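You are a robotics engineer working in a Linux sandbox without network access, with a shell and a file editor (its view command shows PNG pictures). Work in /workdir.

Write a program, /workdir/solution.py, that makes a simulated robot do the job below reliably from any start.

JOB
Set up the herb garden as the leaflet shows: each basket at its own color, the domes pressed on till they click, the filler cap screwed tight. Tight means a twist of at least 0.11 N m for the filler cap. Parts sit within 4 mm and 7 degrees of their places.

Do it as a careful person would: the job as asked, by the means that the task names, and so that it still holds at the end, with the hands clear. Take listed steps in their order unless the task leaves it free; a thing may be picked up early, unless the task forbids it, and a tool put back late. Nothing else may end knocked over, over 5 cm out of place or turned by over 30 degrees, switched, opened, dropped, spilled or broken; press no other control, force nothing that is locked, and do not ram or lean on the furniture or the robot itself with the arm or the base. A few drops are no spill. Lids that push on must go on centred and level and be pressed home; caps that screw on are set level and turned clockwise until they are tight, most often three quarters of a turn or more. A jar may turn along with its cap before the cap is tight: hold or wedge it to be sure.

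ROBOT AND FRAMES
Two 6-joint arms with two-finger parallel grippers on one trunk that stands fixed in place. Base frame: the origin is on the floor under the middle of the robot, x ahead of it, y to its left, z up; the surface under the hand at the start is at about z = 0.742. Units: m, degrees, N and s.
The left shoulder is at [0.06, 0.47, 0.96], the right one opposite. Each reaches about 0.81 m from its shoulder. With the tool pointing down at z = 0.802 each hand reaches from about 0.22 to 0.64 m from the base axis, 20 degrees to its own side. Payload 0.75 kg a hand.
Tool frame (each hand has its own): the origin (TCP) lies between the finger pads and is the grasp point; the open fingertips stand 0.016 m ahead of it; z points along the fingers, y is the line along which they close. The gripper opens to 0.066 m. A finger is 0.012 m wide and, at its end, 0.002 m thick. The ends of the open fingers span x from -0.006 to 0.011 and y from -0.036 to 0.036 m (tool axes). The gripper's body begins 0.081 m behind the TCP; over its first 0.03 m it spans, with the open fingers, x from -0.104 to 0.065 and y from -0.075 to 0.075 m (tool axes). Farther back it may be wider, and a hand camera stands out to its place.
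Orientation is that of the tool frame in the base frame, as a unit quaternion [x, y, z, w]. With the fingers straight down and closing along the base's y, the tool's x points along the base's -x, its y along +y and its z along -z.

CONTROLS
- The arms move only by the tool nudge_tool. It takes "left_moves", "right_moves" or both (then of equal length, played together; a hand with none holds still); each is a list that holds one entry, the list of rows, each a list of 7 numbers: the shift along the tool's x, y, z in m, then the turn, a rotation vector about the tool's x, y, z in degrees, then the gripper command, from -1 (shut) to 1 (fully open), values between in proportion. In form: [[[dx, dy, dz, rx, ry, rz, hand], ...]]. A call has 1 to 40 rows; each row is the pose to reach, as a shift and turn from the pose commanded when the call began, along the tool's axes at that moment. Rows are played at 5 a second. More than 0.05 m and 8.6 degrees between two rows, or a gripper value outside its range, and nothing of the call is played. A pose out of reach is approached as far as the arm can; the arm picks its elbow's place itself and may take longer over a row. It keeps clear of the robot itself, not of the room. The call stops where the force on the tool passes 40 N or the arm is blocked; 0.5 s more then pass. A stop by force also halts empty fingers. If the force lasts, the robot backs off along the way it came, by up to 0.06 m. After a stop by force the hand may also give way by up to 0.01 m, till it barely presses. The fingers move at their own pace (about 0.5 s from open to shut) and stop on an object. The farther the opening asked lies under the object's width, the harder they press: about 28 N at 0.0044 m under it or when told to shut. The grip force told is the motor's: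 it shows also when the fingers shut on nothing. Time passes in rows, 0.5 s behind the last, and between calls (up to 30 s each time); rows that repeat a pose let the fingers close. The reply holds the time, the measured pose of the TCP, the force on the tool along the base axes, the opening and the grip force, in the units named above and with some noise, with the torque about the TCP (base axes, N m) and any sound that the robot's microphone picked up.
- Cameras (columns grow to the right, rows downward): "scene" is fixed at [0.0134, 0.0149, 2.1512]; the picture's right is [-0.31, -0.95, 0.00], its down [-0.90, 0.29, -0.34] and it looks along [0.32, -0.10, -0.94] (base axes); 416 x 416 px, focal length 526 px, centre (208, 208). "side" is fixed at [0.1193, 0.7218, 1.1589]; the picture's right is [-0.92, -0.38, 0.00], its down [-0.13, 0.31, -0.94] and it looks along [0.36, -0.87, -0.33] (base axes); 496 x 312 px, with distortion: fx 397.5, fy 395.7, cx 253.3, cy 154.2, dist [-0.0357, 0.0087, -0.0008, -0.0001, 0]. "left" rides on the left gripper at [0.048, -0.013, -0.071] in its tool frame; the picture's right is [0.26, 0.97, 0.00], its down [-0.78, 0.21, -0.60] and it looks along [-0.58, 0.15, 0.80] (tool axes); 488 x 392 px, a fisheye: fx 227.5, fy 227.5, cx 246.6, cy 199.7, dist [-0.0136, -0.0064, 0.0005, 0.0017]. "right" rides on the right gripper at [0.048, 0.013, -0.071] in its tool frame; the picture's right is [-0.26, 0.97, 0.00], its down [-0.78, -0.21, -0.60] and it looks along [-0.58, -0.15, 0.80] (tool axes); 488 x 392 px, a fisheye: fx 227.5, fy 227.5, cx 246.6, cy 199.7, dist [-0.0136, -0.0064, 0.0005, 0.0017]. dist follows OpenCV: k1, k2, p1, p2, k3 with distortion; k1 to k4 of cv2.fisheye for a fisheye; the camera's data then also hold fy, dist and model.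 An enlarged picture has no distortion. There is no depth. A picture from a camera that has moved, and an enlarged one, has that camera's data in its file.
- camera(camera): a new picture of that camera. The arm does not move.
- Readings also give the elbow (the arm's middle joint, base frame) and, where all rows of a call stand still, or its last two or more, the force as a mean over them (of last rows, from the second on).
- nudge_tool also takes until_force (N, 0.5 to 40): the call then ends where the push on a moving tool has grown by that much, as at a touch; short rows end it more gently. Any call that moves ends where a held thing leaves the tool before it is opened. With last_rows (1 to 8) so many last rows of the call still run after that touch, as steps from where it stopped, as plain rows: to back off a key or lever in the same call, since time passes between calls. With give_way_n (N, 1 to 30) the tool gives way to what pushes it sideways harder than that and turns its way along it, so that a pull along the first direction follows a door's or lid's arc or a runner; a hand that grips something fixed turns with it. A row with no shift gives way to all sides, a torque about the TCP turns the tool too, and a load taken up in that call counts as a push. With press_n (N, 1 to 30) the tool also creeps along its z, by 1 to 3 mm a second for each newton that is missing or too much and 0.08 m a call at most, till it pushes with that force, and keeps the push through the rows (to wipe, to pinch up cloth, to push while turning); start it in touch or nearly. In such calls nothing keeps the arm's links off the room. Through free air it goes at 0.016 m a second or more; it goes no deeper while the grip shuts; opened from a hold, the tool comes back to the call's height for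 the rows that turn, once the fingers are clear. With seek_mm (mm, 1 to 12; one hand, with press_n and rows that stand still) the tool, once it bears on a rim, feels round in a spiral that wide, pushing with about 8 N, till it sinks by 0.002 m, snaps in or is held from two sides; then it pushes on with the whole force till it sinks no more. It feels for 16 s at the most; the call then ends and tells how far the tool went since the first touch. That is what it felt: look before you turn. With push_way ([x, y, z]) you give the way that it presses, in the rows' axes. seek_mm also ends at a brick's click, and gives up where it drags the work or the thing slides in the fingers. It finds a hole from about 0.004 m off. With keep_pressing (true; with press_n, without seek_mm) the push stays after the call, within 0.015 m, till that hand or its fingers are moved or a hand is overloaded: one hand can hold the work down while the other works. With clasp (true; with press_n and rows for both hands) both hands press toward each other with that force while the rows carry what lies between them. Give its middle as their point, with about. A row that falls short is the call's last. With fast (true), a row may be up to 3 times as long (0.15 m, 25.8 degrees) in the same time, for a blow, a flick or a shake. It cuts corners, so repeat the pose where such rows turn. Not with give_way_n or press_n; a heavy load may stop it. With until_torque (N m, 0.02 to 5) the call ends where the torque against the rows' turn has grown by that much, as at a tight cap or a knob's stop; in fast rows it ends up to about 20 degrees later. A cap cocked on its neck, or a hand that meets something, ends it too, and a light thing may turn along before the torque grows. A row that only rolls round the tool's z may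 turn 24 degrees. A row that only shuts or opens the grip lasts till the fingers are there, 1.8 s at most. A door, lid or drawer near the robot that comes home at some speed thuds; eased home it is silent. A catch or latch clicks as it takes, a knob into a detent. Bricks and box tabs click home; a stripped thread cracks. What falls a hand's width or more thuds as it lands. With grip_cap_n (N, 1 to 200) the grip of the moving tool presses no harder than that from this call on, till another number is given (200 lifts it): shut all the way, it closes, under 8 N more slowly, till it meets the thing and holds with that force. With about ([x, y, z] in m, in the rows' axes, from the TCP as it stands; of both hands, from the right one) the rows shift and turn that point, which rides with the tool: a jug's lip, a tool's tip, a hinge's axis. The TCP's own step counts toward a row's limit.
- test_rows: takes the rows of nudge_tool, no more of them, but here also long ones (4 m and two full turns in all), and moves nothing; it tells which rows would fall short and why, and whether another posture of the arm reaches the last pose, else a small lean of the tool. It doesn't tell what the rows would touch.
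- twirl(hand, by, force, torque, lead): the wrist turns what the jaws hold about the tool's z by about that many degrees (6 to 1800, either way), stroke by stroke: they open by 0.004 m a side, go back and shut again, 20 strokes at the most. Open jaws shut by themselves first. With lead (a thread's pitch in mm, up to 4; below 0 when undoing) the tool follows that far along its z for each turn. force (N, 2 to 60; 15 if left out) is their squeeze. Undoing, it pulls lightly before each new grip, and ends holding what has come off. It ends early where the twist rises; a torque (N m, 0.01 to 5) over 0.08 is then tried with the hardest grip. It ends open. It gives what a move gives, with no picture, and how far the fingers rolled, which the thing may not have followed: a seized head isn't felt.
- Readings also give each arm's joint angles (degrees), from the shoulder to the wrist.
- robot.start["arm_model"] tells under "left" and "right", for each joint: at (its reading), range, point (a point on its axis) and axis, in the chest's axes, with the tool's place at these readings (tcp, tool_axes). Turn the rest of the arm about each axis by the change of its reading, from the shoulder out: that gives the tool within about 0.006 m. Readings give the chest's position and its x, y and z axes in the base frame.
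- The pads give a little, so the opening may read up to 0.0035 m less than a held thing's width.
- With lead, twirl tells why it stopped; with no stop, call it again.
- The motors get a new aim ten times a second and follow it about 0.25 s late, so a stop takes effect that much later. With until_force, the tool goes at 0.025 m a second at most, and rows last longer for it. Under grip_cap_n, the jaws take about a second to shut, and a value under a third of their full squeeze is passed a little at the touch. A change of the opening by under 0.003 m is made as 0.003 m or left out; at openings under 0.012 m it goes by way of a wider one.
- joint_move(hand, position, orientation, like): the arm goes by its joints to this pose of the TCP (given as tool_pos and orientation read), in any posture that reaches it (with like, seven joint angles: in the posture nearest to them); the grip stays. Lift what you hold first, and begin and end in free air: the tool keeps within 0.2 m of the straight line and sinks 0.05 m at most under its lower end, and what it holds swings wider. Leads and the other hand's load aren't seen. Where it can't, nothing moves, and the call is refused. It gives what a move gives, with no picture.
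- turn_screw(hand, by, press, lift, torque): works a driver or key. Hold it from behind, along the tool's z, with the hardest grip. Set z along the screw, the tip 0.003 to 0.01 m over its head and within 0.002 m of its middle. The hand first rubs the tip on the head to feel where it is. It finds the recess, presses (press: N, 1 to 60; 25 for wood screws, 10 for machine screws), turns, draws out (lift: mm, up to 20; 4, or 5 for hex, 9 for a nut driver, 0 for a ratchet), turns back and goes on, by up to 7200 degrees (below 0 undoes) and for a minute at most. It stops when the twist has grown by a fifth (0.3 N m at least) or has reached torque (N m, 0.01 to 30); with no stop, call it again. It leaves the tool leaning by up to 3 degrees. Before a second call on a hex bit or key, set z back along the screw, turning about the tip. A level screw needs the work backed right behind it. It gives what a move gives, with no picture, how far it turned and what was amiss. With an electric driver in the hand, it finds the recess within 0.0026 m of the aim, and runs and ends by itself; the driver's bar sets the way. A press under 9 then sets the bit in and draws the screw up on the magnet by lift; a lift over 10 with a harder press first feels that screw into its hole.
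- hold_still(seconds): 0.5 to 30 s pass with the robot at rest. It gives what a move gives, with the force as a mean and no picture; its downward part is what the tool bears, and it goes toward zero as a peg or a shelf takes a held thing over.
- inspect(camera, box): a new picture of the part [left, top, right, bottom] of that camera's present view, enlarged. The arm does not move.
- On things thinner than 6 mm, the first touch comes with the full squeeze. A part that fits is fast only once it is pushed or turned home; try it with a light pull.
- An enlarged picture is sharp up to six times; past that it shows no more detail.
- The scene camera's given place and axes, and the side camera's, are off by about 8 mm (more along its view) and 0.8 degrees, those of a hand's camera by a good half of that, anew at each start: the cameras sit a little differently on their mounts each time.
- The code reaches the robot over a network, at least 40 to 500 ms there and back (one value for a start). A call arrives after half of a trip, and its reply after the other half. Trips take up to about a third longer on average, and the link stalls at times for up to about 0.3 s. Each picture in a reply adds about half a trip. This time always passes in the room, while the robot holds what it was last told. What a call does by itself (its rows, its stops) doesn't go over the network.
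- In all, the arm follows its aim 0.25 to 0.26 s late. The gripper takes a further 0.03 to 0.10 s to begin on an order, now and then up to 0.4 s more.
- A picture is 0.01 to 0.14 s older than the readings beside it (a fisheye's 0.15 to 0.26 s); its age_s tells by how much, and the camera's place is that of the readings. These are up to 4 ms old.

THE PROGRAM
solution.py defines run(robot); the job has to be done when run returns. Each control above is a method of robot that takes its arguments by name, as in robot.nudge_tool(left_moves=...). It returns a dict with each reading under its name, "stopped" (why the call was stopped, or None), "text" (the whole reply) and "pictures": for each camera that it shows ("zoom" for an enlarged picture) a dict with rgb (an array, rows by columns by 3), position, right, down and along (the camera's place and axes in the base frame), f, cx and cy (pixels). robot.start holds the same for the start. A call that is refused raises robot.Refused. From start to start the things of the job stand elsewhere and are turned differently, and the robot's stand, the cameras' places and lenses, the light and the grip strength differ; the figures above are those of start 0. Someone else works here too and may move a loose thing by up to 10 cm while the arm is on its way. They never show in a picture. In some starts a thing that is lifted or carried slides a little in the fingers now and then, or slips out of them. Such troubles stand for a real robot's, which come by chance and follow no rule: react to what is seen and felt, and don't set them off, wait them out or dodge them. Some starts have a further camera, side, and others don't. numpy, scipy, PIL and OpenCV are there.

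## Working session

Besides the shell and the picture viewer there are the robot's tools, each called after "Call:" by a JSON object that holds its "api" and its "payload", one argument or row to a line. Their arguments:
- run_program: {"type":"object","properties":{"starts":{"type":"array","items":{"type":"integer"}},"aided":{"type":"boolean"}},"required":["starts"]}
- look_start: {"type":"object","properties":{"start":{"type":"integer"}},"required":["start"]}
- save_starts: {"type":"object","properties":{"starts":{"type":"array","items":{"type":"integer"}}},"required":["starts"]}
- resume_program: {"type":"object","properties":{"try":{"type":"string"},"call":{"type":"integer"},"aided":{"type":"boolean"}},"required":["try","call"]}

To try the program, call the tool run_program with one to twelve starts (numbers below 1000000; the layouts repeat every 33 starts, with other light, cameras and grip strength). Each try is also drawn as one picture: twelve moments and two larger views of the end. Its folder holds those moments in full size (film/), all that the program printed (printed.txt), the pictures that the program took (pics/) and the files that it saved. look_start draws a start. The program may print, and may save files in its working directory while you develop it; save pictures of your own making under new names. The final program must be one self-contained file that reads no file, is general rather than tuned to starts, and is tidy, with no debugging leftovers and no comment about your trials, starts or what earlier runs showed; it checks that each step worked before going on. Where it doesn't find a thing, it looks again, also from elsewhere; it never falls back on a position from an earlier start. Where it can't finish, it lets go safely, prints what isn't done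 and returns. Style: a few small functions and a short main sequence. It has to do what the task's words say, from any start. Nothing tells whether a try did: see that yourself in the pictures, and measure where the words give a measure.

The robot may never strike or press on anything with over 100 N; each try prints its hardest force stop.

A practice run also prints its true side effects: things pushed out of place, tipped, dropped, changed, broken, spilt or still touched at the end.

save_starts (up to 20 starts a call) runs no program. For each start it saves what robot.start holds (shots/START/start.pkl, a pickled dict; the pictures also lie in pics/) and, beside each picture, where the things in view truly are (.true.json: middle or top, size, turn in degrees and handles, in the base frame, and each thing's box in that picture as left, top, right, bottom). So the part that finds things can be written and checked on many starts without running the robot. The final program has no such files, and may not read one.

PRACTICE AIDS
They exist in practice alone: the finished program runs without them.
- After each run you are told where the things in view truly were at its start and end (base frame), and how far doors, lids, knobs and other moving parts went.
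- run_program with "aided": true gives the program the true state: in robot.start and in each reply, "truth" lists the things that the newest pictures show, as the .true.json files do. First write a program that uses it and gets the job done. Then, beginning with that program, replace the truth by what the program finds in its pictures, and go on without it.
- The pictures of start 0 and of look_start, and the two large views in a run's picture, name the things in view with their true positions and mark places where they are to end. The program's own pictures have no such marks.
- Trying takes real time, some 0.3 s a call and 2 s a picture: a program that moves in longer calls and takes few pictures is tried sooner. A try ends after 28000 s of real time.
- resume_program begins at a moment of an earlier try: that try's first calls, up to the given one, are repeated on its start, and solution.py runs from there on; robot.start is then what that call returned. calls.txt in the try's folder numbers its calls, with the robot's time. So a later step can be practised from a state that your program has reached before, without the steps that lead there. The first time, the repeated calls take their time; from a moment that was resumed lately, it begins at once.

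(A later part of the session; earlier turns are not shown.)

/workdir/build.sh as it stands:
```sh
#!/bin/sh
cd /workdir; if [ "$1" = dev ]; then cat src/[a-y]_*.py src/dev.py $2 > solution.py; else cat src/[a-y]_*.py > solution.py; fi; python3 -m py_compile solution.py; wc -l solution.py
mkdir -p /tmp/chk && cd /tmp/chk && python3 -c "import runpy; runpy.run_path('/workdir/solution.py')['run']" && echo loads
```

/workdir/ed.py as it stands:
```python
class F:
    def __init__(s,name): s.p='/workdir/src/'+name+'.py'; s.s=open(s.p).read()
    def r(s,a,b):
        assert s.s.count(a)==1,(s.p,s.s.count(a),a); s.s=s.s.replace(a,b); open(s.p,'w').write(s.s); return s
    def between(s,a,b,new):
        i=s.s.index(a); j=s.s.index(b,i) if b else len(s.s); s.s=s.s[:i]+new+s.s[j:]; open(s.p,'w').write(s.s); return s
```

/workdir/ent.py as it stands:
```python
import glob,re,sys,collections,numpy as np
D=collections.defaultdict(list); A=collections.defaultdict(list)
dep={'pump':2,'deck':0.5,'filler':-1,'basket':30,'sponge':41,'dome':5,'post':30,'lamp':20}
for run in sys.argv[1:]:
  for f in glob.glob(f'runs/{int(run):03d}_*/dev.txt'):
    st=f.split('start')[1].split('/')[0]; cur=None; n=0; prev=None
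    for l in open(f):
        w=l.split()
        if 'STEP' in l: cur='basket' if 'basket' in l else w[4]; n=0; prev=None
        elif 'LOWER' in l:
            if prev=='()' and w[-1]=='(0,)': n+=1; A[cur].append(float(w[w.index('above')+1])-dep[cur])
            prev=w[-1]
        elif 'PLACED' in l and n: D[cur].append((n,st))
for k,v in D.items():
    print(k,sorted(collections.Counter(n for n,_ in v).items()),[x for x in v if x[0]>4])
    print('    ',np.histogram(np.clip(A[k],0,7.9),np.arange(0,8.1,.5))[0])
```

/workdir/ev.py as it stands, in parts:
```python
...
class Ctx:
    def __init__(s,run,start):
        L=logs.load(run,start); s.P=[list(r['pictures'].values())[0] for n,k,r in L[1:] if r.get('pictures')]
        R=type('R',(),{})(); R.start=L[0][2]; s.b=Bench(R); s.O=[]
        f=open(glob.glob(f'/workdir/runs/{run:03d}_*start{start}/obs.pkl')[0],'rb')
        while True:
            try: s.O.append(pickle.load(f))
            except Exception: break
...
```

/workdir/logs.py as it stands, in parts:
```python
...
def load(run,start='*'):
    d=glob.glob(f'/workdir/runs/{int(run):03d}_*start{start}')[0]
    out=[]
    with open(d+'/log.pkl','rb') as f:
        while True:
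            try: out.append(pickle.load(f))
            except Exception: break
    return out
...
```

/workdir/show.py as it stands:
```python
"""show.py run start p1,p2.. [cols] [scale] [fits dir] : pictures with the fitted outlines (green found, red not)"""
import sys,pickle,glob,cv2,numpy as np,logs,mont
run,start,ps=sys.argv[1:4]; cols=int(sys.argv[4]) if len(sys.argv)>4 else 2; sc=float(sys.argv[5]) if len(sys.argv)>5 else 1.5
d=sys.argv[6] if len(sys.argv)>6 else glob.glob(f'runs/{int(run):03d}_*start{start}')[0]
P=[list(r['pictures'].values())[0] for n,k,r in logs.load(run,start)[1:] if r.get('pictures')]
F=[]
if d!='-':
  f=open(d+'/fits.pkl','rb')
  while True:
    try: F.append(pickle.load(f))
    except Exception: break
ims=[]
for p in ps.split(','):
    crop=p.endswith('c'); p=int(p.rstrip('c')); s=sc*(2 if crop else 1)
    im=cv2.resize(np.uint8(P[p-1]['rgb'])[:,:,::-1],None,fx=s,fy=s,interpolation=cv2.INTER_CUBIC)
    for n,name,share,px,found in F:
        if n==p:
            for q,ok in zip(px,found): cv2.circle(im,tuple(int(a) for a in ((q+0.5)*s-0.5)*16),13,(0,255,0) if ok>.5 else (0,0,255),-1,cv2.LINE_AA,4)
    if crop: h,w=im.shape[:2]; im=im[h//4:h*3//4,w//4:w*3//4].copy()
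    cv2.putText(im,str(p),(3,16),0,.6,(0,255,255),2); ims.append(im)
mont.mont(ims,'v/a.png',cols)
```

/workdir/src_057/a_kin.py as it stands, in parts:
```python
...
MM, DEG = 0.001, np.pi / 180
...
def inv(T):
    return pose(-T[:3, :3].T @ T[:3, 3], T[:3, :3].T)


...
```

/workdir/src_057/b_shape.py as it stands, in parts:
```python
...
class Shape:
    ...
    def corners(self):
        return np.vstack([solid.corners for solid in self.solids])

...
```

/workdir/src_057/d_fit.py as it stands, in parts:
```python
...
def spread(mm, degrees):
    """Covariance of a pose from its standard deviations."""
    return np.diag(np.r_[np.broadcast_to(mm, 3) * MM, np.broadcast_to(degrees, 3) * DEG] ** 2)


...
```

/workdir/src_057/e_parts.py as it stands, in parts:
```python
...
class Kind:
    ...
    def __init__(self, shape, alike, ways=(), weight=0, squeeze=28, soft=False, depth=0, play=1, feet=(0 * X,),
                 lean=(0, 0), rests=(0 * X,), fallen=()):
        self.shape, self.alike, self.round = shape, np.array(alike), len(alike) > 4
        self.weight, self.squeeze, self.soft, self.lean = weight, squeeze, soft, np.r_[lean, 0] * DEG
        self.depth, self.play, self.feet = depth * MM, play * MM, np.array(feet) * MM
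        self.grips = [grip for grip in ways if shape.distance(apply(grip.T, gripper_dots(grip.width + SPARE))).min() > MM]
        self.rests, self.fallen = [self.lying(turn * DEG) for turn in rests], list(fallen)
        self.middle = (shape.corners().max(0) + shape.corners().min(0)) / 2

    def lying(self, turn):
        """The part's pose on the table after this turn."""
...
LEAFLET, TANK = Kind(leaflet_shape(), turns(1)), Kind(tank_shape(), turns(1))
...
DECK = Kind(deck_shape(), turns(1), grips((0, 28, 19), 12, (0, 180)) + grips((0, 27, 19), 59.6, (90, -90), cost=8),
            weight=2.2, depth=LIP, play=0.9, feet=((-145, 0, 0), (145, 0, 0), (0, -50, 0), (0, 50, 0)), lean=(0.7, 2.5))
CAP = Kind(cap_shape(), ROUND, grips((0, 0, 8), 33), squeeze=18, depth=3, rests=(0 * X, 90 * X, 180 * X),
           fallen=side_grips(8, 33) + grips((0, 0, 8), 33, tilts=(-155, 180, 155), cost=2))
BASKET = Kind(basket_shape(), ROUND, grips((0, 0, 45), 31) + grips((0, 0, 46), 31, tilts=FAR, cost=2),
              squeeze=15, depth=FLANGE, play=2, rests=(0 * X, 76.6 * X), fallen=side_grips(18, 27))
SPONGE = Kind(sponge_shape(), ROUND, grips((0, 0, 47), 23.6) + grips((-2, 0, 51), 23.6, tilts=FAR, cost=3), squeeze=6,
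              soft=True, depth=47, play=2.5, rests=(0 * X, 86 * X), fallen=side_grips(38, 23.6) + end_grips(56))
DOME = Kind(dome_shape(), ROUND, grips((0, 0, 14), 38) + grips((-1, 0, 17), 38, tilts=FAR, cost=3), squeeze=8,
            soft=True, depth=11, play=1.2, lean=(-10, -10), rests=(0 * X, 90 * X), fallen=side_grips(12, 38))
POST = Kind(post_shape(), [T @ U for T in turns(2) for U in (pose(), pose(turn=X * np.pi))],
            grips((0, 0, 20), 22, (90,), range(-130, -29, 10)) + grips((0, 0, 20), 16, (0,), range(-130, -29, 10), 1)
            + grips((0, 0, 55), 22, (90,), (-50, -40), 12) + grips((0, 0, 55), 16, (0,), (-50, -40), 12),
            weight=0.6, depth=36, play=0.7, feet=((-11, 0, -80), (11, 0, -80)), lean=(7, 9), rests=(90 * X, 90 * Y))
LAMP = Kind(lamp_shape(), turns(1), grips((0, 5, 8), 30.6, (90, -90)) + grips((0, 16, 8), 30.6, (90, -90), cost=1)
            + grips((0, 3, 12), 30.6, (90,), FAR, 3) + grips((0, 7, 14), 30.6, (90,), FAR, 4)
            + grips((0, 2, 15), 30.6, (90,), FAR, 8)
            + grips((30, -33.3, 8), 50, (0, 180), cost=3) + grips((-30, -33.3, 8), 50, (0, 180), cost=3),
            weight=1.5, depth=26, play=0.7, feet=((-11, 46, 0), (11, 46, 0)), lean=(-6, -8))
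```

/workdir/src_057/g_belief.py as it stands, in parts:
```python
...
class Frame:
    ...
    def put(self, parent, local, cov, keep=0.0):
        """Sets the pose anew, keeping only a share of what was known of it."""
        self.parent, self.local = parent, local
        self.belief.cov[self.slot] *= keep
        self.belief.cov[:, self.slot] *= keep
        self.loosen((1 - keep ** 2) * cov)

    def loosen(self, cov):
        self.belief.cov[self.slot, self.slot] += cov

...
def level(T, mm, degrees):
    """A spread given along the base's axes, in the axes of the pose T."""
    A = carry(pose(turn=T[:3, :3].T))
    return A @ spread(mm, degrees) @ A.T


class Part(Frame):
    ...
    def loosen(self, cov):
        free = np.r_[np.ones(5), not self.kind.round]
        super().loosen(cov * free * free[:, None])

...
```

```bash
cd /workdir && for d in 155 158; do n=$(grep -n "TROUBLE" runs/058_start$d/dev.txt | head -1 | cut -d: -f1); sed -n "$((n-14)),$((n))p" runs/058_start$d/dev.txt | grep -vE "TEXT|tank" | tr -s ' ' | cut -c1-110 | tail -11; grep STROKE runs/058_start$d/dev.txt | tr -s ' ' | cut -c1-90; echo; done
```

```text
 173 337 p66 fit right deck 0.88 224 m 2.02 [ 0.3 0. -0.1 0. -0. -0. ]
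 173 337 p66 fit right filler cap 0.92 62 m 1.28 [-0. -0. -1.9 -0. -0. 0. ]
 174 339 p66 line right miss [-0.09 0.13 0.19] [-0.05 0.12 -0.24] F [-1.8, -1.1, 2.8] w 52.2 0
 175 341 p66 grip (0, 18) w 32.1 16.8
 176 343 p66 twist 0.02 F [9.8, 6.5, 1.6] z 838.7 w 32.1
 177 346 p66 twist -0.02 F [7.4, 3.5, 1.1] z 838.5 w 32.1
 178 348 p66 twist 0.09 F [9.4, 5.6, 0.0] z 838.0 w 32.0
 179 351 p66 twist 0.20 F [-3.6, -3.3, 2.1] z 837.4 w 32.1
 180 353 p66 twist 0.08 F [1.9, 0.2, 3.3] z 836.5 w 31.8
 181 356 p66 twist 0.07 F [-7.8, -8.8, 3.6] z 836.5 w 26.9
 182 359 p66 TROUBLE stopped in row 9 (right hand): the held thing left the tool; the commanded pose is now th
 148 277 p63 STROKE [0 0 0 0 0 0 0] [99.8 33.2 16.3 -0.7 0.1 0.1]
 160 307 p64 STROKE [0 0 0 0 0 0 0] [100.1 33. 15.4 -0.5 0.1 0.1]
 172 337 p65 STROKE [0 0 0 0 0 0 0] [100.2 33. 13.8 -0.3 0.2 0.1]
 210 419 p73 STROKE [1 0 1 0 0 1 1] [100.1 33. 11.4 0.4 -0. 0. ]

 120 257 p49 twist 0.02 F [-7.8, -6.0, 2.2] z 826.7 w 32.0
 121 258 p49 grip (0.052000000000000005,) w 52.0 0.1
 122 265 p49 STROKE [0 0 0 0 0 0 0] [100.3 33.5 16.7 0.2 0. -0.1]
 123 265 p50 fit right deck 0.87 235 m 2.03 [ 0.2 -0. -0.3 0. -0.1 -0.1]
 123 265 p50 fit right filler cap 0.91 61 m 1.27 [ 0. -0.2 -1. 0.1 -0.1 -0. ]
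 124 268 p50 line right miss [ 0.24 -0.49 -0.55] [-0.15 0.12 -0.13] F [9.5, 7.3, -3.2] w 52.0 0
 125 270 p50 grip (0, 18) w 32.0 15.6
 126 273 p50 twist 0.01 F [7.5, 6.2, -0.2] z 827.3 w 31.9
 127 275 p50 twist -0.05 F [7.7, 5.0, 0.3] z 826.8 w 31.9
 128 278 p50 twist 0.03 F [6.0, 4.4, 0.5] z 826.5 w 31.9
 129 280 p50 TROUBLE stopped in row 9 (right hand): the force on the tool passed its limit at 40 N (the readin
 122 265 p49 STROKE [0 0 0 0 0 0 0] [100.3 33.5 16.7 0.2 0. -0.1]
 155 338 p56 STROKE [0 0 0 0 0 0 0] [100. 33.2 14.5 0.9 0.5 -0.1]
 167 369 p57 STROKE [0 0 0 0 0 1 1] [100.1 33.3 13.2 0.7 0.5 -0.1]
```

```bash
cd /workdir && sed -n '/^class Part/,$p' src/g_belief.py | head -70; cat > yaw.py <<'E'
from mock import *
for run in sys.argv[1:]:
  for d in sorted(glob.glob(f'runs/{int(run):03d}_*')):
    ps=[];cur=None;prev=None
    if not os.path.exists(d+'/obs.pkl'): continue
    for l in open(d+'/dev.txt'):
        w=l.split()
        if 'STEP' in l: cur=w[4]
        elif 'PLAN post' in l: width=w[w.index('width')+1]
        elif 'LOWER' in l and cur=='post':
            if prev=='()' and w[-1]=='(0,)': ps.append((int(w[2][1:]),float(w[w.index('above')+1]),width))
            prev=w[-1]
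    O={}; f=open(d+'/obs.pkl','rb')
    while 1:
        try: o=pickle.load(f)
        except Exception: break
        if o['name']=='post' and o['held'] and o['width']<30: O[o['p']]=o
    out=[]
    for p,ab,width in ps:
        o=O.get(p) or O.get(p-1)
        if not o: continue
        L=o['local']@o['poses'][o['part']]; y=L[1,:3]
        out.append('%.1f%s'%((np.degrees(np.arctan2(y[1],y[0]))+45)%90-45,'*' if ab<32.7 else ''))
    if O: 
        o=O[max(O)]; y=(o['local']@o['poses'][o['part']])[1,:3]
        print(d[-3:],len(ps),' '.join(out),'| end %.1f'%((np.degrees(np.arctan2(y[1],y[0]))+45)%90-45))
E
python3 yaw.py 49 57 58
```

```text
class Part(Frame):
    """A thing of the kit. It has no parent while it is not known where it is. tried lists the grips used on it,
    missed the poses at which it was sought in vain. landing is about where it came down after a fall."""

    def __init__(self, belief, name, kind, colour):
        self.name, self.kind, self.colour = name, kind, colour
        self.tried, self.missed, self.lost_at, self.landing = [], [], None, None
        super().__init__(belief, None, pose(), spread(0, 0))

    @property
    def located(self):
        return self.parent.located if isinstance(self.parent, Part) else self.parent is not None

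    @property
    def middle(self):
        return apply(self.T, self.kind.middle)

    @property
    def toppled(self):
        return self.T[2, :3] @ self.kind.rests[0][2, :3] < 0.9

    @property
    def grips(self):
        return self.kind.grips + (self.kind.fallen if self.toppled else [])

    def loosen(self, cov):
        free = np.r_[np.ones(5), not self.kind.round]
        super().loosen(cov * free * free[:, None])

    def attach(self, parent, mm, degrees, T=None):
        T = self.T if T is None else T
        self.put(parent, inv(parent.T) @ T, level(T, mm, degrees))

    def forget(self):
        self.put(None, pose(), spread(0, 0))

    def lose(self):
        if self.located:
            self.lost_at, self.landing = self.middle, None if self.landing is None else self.T
        self.forget()

    def surprise(self, wary):
        """How much speaks against the part being found at its present pose."""
        again = sum(np.linalg.norm((T - self.T)[:3, 3]) < 0.015 and T[2, :3] @ self.T[2, :3] > 0.9 for T in self.missed)
        far = 0.25 if self.lost_at is None else min(0.1 + np.linalg.norm(self.middle - self.lost_at), 0.4)
        return wary * far + min(0.09 * (again + self.toppled) ** 2, 0.5)

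    def jolt(self):
        """How the part may move unnoticed: by sliding on the table, in the fingers or in its seat."""
        if not self.parent.parent:
            return level(self.T, (5, 5, 0.2), (0.2, 0.2, 4))
        if isinstance(self.parent, Part):
            return spread((1.5, 1.5, 3), 3)
        A = carry(inv(self.local) @ pose(TIP))
        return A @ spread((3, 0.5, 4), (4, 12, 4)) @ A.T + level(self.T, (0, 0, 3.5), 0)

    def slide(self, mm, degrees):
        """Allows for the part having slid on what it stands on."""
        self.loosen(level(self.T, (mm, mm, 0), (0, 0, degrees)))


class Trouble(Exception):
    """A step did not go as planned."""


MISHAPS = Trouble, ValueError, IndexError, cv2.error  # the sums may fail on a picture that shows nothing of use


class Link:
    """Calls the robot's controls and counts the clicks that it hears."""
129 2 3.4 0.3* | end -0.2
130 1 0.0* | end -0.3
131 6 -1.2 -1.1 -0.7 -1.1 -1.0 -0.8* | end -0.8
132 2 1.0 1.8* | end 2.9
133 1 1.7* | end -0.5
134 1 0.9* | end 0.3
140 2 -0.8 -0.8* | end -0.9
141 1 -1.8* | end -1.9
142 2 1.7 1.4* | end 1.1
149 4 2.2 2.3 2.3 2.0* | end 2.5
150 1 0.4* | end 0.8
135 6 1.2 0.8 1.0 0.9 1.1 1.2* | end 1.3
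136 1 -1.4* | end -2.5
137 1 1.6* | end 2.4
138 1 -0.4* | end -0.4
139 2 2.0 0.4* | end -0.7
144 1 1.3* | end 1.2
145 1 -0.7* | end -0.6
146 1 1.9* | end 1.9
147 1 0.7* | end 0.0
148 21 4.0 3.3 2.8 3.0 3.0 2.9 2.7 2.5 1.9 2.4 3.1 2.7 3.0 2.0 -4.9 2.1 2.3 2.7 2.5 2.7 2.7* | end 3.1
151 1 1.0* | end 0.8
152 1 -1.6* | end -2.2
153 1 -0.5* | end -0.4
154 1 3.4 | end 4.4
155 1 -2.7* | end -2.4
156 1 -0.7* | end -0.8
157 1 1.0* | end 1.6
158 1 1.6* | end 1.1
159 1 0.6* | end 0.7
160 1 2.6* | end -0.5
161 1 0.2* | end 0.8
162 1 0.8* | end 0.8
163 15 -4.1 -3.9 -3.9 -3.4 -3.6 -3.8 -3.9 -3.6 -3.5 -3.7 -3.7 -3.6 -3.4 -3.3 1.3* | end 1.0
164 2 -1.4 -1.4* | end -1.2
```

```bash
cd /workdir && python3 - <<'E'
from ed import *
F('g_belief').r("""    def loosen(self, cov):
        free = np.r_[np.ones(5), not self.kind.round]
        super().loosen(cov * free * free[:, None])

    def attach(self, parent, mm, degrees, T=None):
        T = self.T if T is None else T
        self.put(parent, inv(parent.T) @ T, level(T, mm, degrees))
""","""    def loosen(self, cov):
        \"\"\"How a slim part is turned about its own axis shows too poorly to be left to the pictures.\"\"\"
        free = np.r_[np.ones(5), not self.kind.slim]
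        super().loosen(cov * free * free[:, None])

    def attach(self, parent, mm, degrees, T=None):
        T = self.T if T is None else T
        self.put(parent, inv(parent.T) @ T, spread(0, 0))
        self.loosen(level(T, mm, degrees))
""")
F('e_parts').r("""        self.middle = (shape.corners().max(0) + shape.corners().min(0)) / 2
""","""        self.middle = (shape.corners().max(0) + shape.corners().min(0)) / 2
        self.slim = np.hypot(*shape.corners().T[:2]).max() < 22 * MM
""")
E
sed -n '1,/^class Part/p' src/g_belief.py; cat > t.py <<'E'
from mock import *
print([(n,bool(globals()[n].slim),globals()[n].round) for n in 'PUMP DECK CAP BASKET SPONGE DOME POST LAMP TANK LEAFLET'.split()])
E
python3 t.py; cat res.sh; grep -E "STEP post" runs/057_start148/dev.txt runs/058_start163/dev.txt runs/057_start135/dev.txt; cat xr.py
```

```text
# ---------------------------------------------------------------- where things are

class Belief:
    """Kalman filter over the poses of the parts, the cameras' mounts and the arms' errors."""

    def __init__(self):
        self.frames, self.cov = [], np.zeros((0, 0))

    def enter(self, frame):
        self.frames.append(frame)
        self.cov = np.pad(self.cov, (0, 6))
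        return slice(len(self.cov) - 6, len(self.cov))

    def update(self, H, info, pull):
        gain = self.cov @ H.T @ np.linalg.inv(np.eye(len(H)) + info @ H @ self.cov @ H.T)
        self.cov -= gain @ info @ H @ self.cov
        self.cov = (self.cov + self.cov.T) / 2
        step = gain @ pull
        for frame in self.frames:
            frame.shift(step[frame.slot])


class Frame:
    """An uncertain pose within a parent frame."""

    def __init__(self, belief, parent, local, cov):
        self.belief, self.slot = belief, belief.enter(self)
        self.put(parent, local, cov)

    def put(self, parent, local, cov, keep=0.0):
        """Sets the pose anew, keeping only a share of what was known of it."""
        self.parent, self.local = parent, local
        self.belief.cov[self.slot] *= keep
        self.belief.cov[:, self.slot] *= keep
        self.loosen((1 - keep ** 2) * cov)

    def loosen(self, cov):
        self.belief.cov[self.slot, self.slot] += cov

    def shift(self, step):
        self.local = moved(self.local, step)

    @property
    def T(self):
        return self.parent.T @ self.local if self.parent else self.local

    def motion(self):
        return carry(self.T)

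    def slope(self):
        """How the frame moves in the base frame with each unknown of the filter."""
        H = self.parent.slope() if self.parent else np.zeros((6, len(self.belief.cov)))
        H[:, self.slot] = self.motion()
        return H

    def slope_in(self, other):
        """The same as seen from another frame, along this frame's own axes."""
        return carry(inv(self.T)) @ (self.slope() - other.slope())


class Joints(Frame):
    """The tool's pose from the shoulder. Its unknowns are the joints' zero errors, which leave the TCP
    in place at the home posture."""

    HOME = joints_for(pose((0.13, 0, -0.17), Y * np.pi))

    def __init__(self, belief, shoulder):
        super().__init__(belief, shoulder, pose(), np.diag(np.radians([0.9, 0.4, 0.4, 2.4, 2.4, 3.2]) ** 2))
        self.read, self.zero = self.HOME, np.zeros(6)
        self.shift(0)

    def shift(self, step):
        self.zero = self.zero + step
        self.origin = pose((chain(self.HOME) - chain(self.HOME + self.zero))[6, :3, 3])
        self.local = self.origin @ chain(self.read + self.zero)[6]

    def motion(self):
        J = jacobian(chain(self.read + self.zero))
        J[:3] -= jacobian(chain(self.HOME + self.zero))[:3]
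        return carry(pose(self.T[:3, 3])) @ J


def level(T, mm, degrees):
    """A spread given along the base's axes, in the axes of the pose T."""
    A = carry(pose(turn=T[:3, :3].T))
    return A @ spread(mm, degrees) @ A.T


class Part(Frame):
[('PUMP', False, False), ('DECK', False, False), ('CAP', True, True), ('BASKET', True, True), ('SPONGE', True, True), ('DOME', True, True), ('POST', True, False), ('LAMP', False, False), ('TANK', False, False), ('LEAFLET', False, False)]
#!/bin/sh
# res.sh try stepcall count [extra.py]
cd /workdir; (cat xr.py; echo "_COUNT=$3"; echo "_which=lambda r: ('/workdir/runs/$1', $2, '')"; [ -n "$4" ] && cat $4) > x4.py; ./build.sh dev x4.py
runs/057_start148/dev.txt: 617 1037 p230 STEP post
runs/058_start163/dev.txt: 610 1086 p232 STEP post
runs/057_start135/dev.txt: 663 1098 p251 STEP post

import glob as _glob
def _which(robot):
    for d in sorted(_glob.glob('/workdir/runs/*_start*'))[::-1]:
        try: calls = open(d + '/calls.txt').readlines(); lines = [l for l in open(d + '/dev.txt') if ' STEP ' in l]
        except Exception: continue
        if not _glob.glob(d + '/found.pkl'): continue
        for l in lines:
            w = l.split()
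            if abs(float(calls[int(w[0]) - 1].split()[1]) - robot.start['t']) < 0.051:
                s = _pickle.load(open(d + '/log.pkl', 'rb'))[2]
                if np.allclose(s['chest position'], robot.start.get('chest position', s['chest position']), atol=2e-3): return d, int(w[0]), w[4]
def _run(robot):
    d, call, name = _which(robot); print(d, call, name); bench = _load(robot, d, call); count = _COUNT
    try:
        for part, seat in steps(bench):
            if part.parent is not seat.holder or (part is bench.deck and count < _COUNT):
                attempt(install, bench, part, seat); count -= 1
                if not count: break
    except Trouble as t: print('Stopped', t)
    withdraw(bench)
def left_to_right(parts):
    return sorted(parts, key=lambda part: (not isinstance(part.parent, Part), -part.T[1, 3]))
```

```bash
cd /workdir && python3 - <<'E'
from ed import *
F('g_belief').r("""        self.put(parent, inv(parent.T) @ T, spread(0, 0))
        self.loosen(level(T, mm, degrees))
""","""        self.put(parent, inv(parent.T) @ T, level(T, mm, degrees))
""")
E
./res.sh 058_start163 610 2
```

```text
2247 solution.py
loads
```

Call:
{"api": "resume_program", "payload": {
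  "try": "058_start163",
  "call": 610
}}

```text
start 163: the program ran to its end; ended at 1249 s after 100 calls; force stops 0; side effects: none; picture: runs/059_start163/film.png
truly, at the start (base frame, m): herb garden tank middle [0.443, -0.136, 0.764], turned -93.0 degrees; garden pump middle [0.425, -0.338, 0.754], turned -123.0 degrees; herb garden deck middle [0.3, 0.129, 0.747], turned -93.0 degrees; green pod basket middle [0.239, -0.293, 0.756], turned 178.0 degrees; peat sponge middle [0.313, -0.228, 0.759], turned 69.0 degrees; yellow pod basket middle [0.243, -0.137, 0.756], turned -88.0 degrees; peat sponge middle [0.587, -0.24, 0.759], turned 58.0 degrees; blue pod basket middle [0.216, -0.367, 0.756], turned -82.0 degrees; peat sponge middle [0.603, -0.138, 0.759], turned -74.0 degrees; purple pod basket middle [0.237, -0.21, 0.756], turned -91.0 degrees; peat sponge middle [0.298, -0.566, 0.759], turned 152.0 degrees; orange pod basket middle [0.311, -0.146, 0.756], turned -39.0 degrees; peat sponge middle [0.359, -0.33, 0.759], turned -7.0 degrees; lamp post middle [0.264, -0.486, 0.739], turned -87.0 degrees; grow lamp middle [0.524, -0.467, 0.747], turned -93.0 degrees; filler cap middle [0.352, -0.379, 0.74], turned 162.0 degrees
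truly, at the end (base frame, m): herb garden tank middle [0.442, -0.139, 0.764], turned -96.0 degrees; herb garden deck middle [0.431, -0.137, 0.807], turned -96.0 degrees; green pod basket middle [0.431, -0.023, 0.791], turned -22.0 degrees; peat sponge middle [0.425, -0.079, 0.797], turned 87.0 degrees; yellow pod basket middle [0.426, -0.078, 0.791], turned -107.0 degrees; peat sponge middle [0.42, -0.136, 0.797], turned 68.0 degrees; blue pod basket middle [0.42, -0.135, 0.791], turned -52.0 degrees; peat sponge middle [0.431, -0.022, 0.797], turned -63.0 degrees; purple pod basket middle [0.414, -0.191, 0.791], turned -70.0 degrees; peat sponge middle [0.407, -0.249, 0.797], turned -172.0 degrees; orange pod basket middle [0.407, -0.248, 0.791], turned -61.0 degrees; peat sponge middle [0.413, -0.192, 0.797], turned 1.0 degrees; lamp post middle [0.495, -0.144, 0.841], turned 84.0 degrees; grow lamp middle [0.447, -0.139, 0.908], turned -96.0 degrees; filler cap middle [0.453, -0.24, 0.811], turned 125.0 degrees; pod dome middle [0.431, -0.023, 0.821], turned -22.0 degrees
/workdir/runs/058_start163 610
```

```bash
cd /workdir && grep -E "LOWER [^4]|PLACED|TROUBLE" runs/059_start163/dev.txt | tr -s ' ' | cut -c1-110; python3 yaw.py 59; python3 shw.py 3 1 058:163:24,25,26
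```

```text
 47 1165 p22 LOWER 30 beside 0.3 above 28.8 [ 0. -0.2 28.8 0.4 0. -0.1] (0,)
 50 1168 p24 LOWER 11 beside 0.6 above 11.0 [ 0. 0.1 11. 0.2 0.1 -0.2] (0,)
 53 1171 p26 LOWER -0 beside 0.7 above -0.1 [-0.2 0.5 -0.3 -0.4 -0.6 0.1] (1,)
 56 1176 p27 PLACED post [ 0.3 -0.1 -0.7 0.4 0.1 0.1]
 76 1214 p37 LOWER 34 beside 0.4 above 34.9 [-2.2 -1.5 27.4 8. -5.8 0.1] ()
 82 1221 p39 LOWER 20 beside 0.3 above 19.8 [ 0.1 -0.1 19.5 0.4 -0. -0. ] (0,)
 85 1224 p41 LOWER 2 beside 0.1 above 2.8 [0.1 0.1 2.4 0.6 0. 0. ] (0,)
 88 1226 p43 LOWER -0 beside 1.3 above 2.5 [-1.3 0.3 1.9 0.6 0.3 0. ] (1,)
 91 1229 p45 LOWER 0 beside 0.6 above 0.4 [-0.3 0.2 0.2 0.3 0.1 0. ] (2,)
 94 1233 p46 PLACED lamp [-0. -2.2 -1.7 0.8 0.1 -0.3]
163 1 0.1* | end 0.1
```

View /workdir/v/a.png

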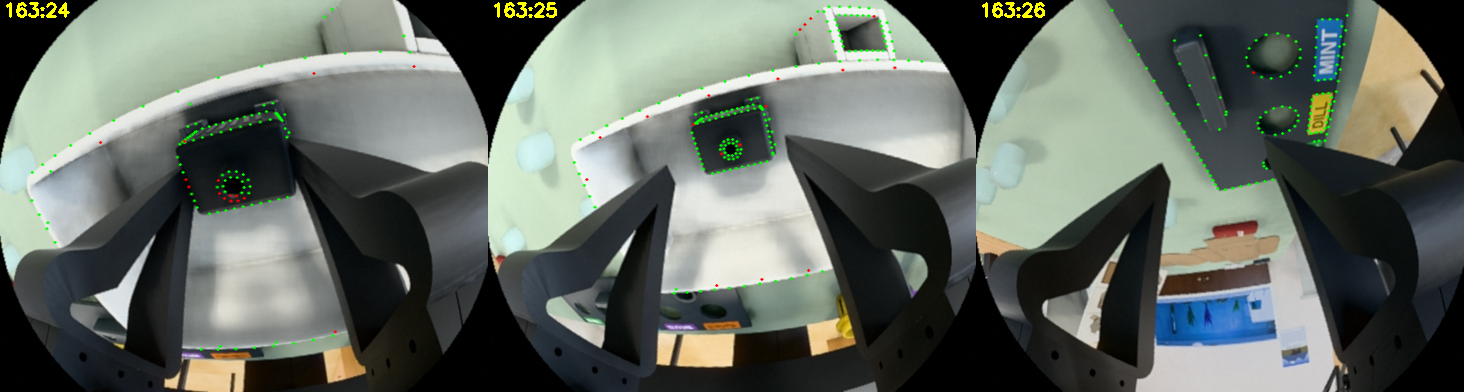

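```bash
cd /workdir && ./build.sh dev && cp -r src src_060
```

```text
2222 solution.py
loads
```

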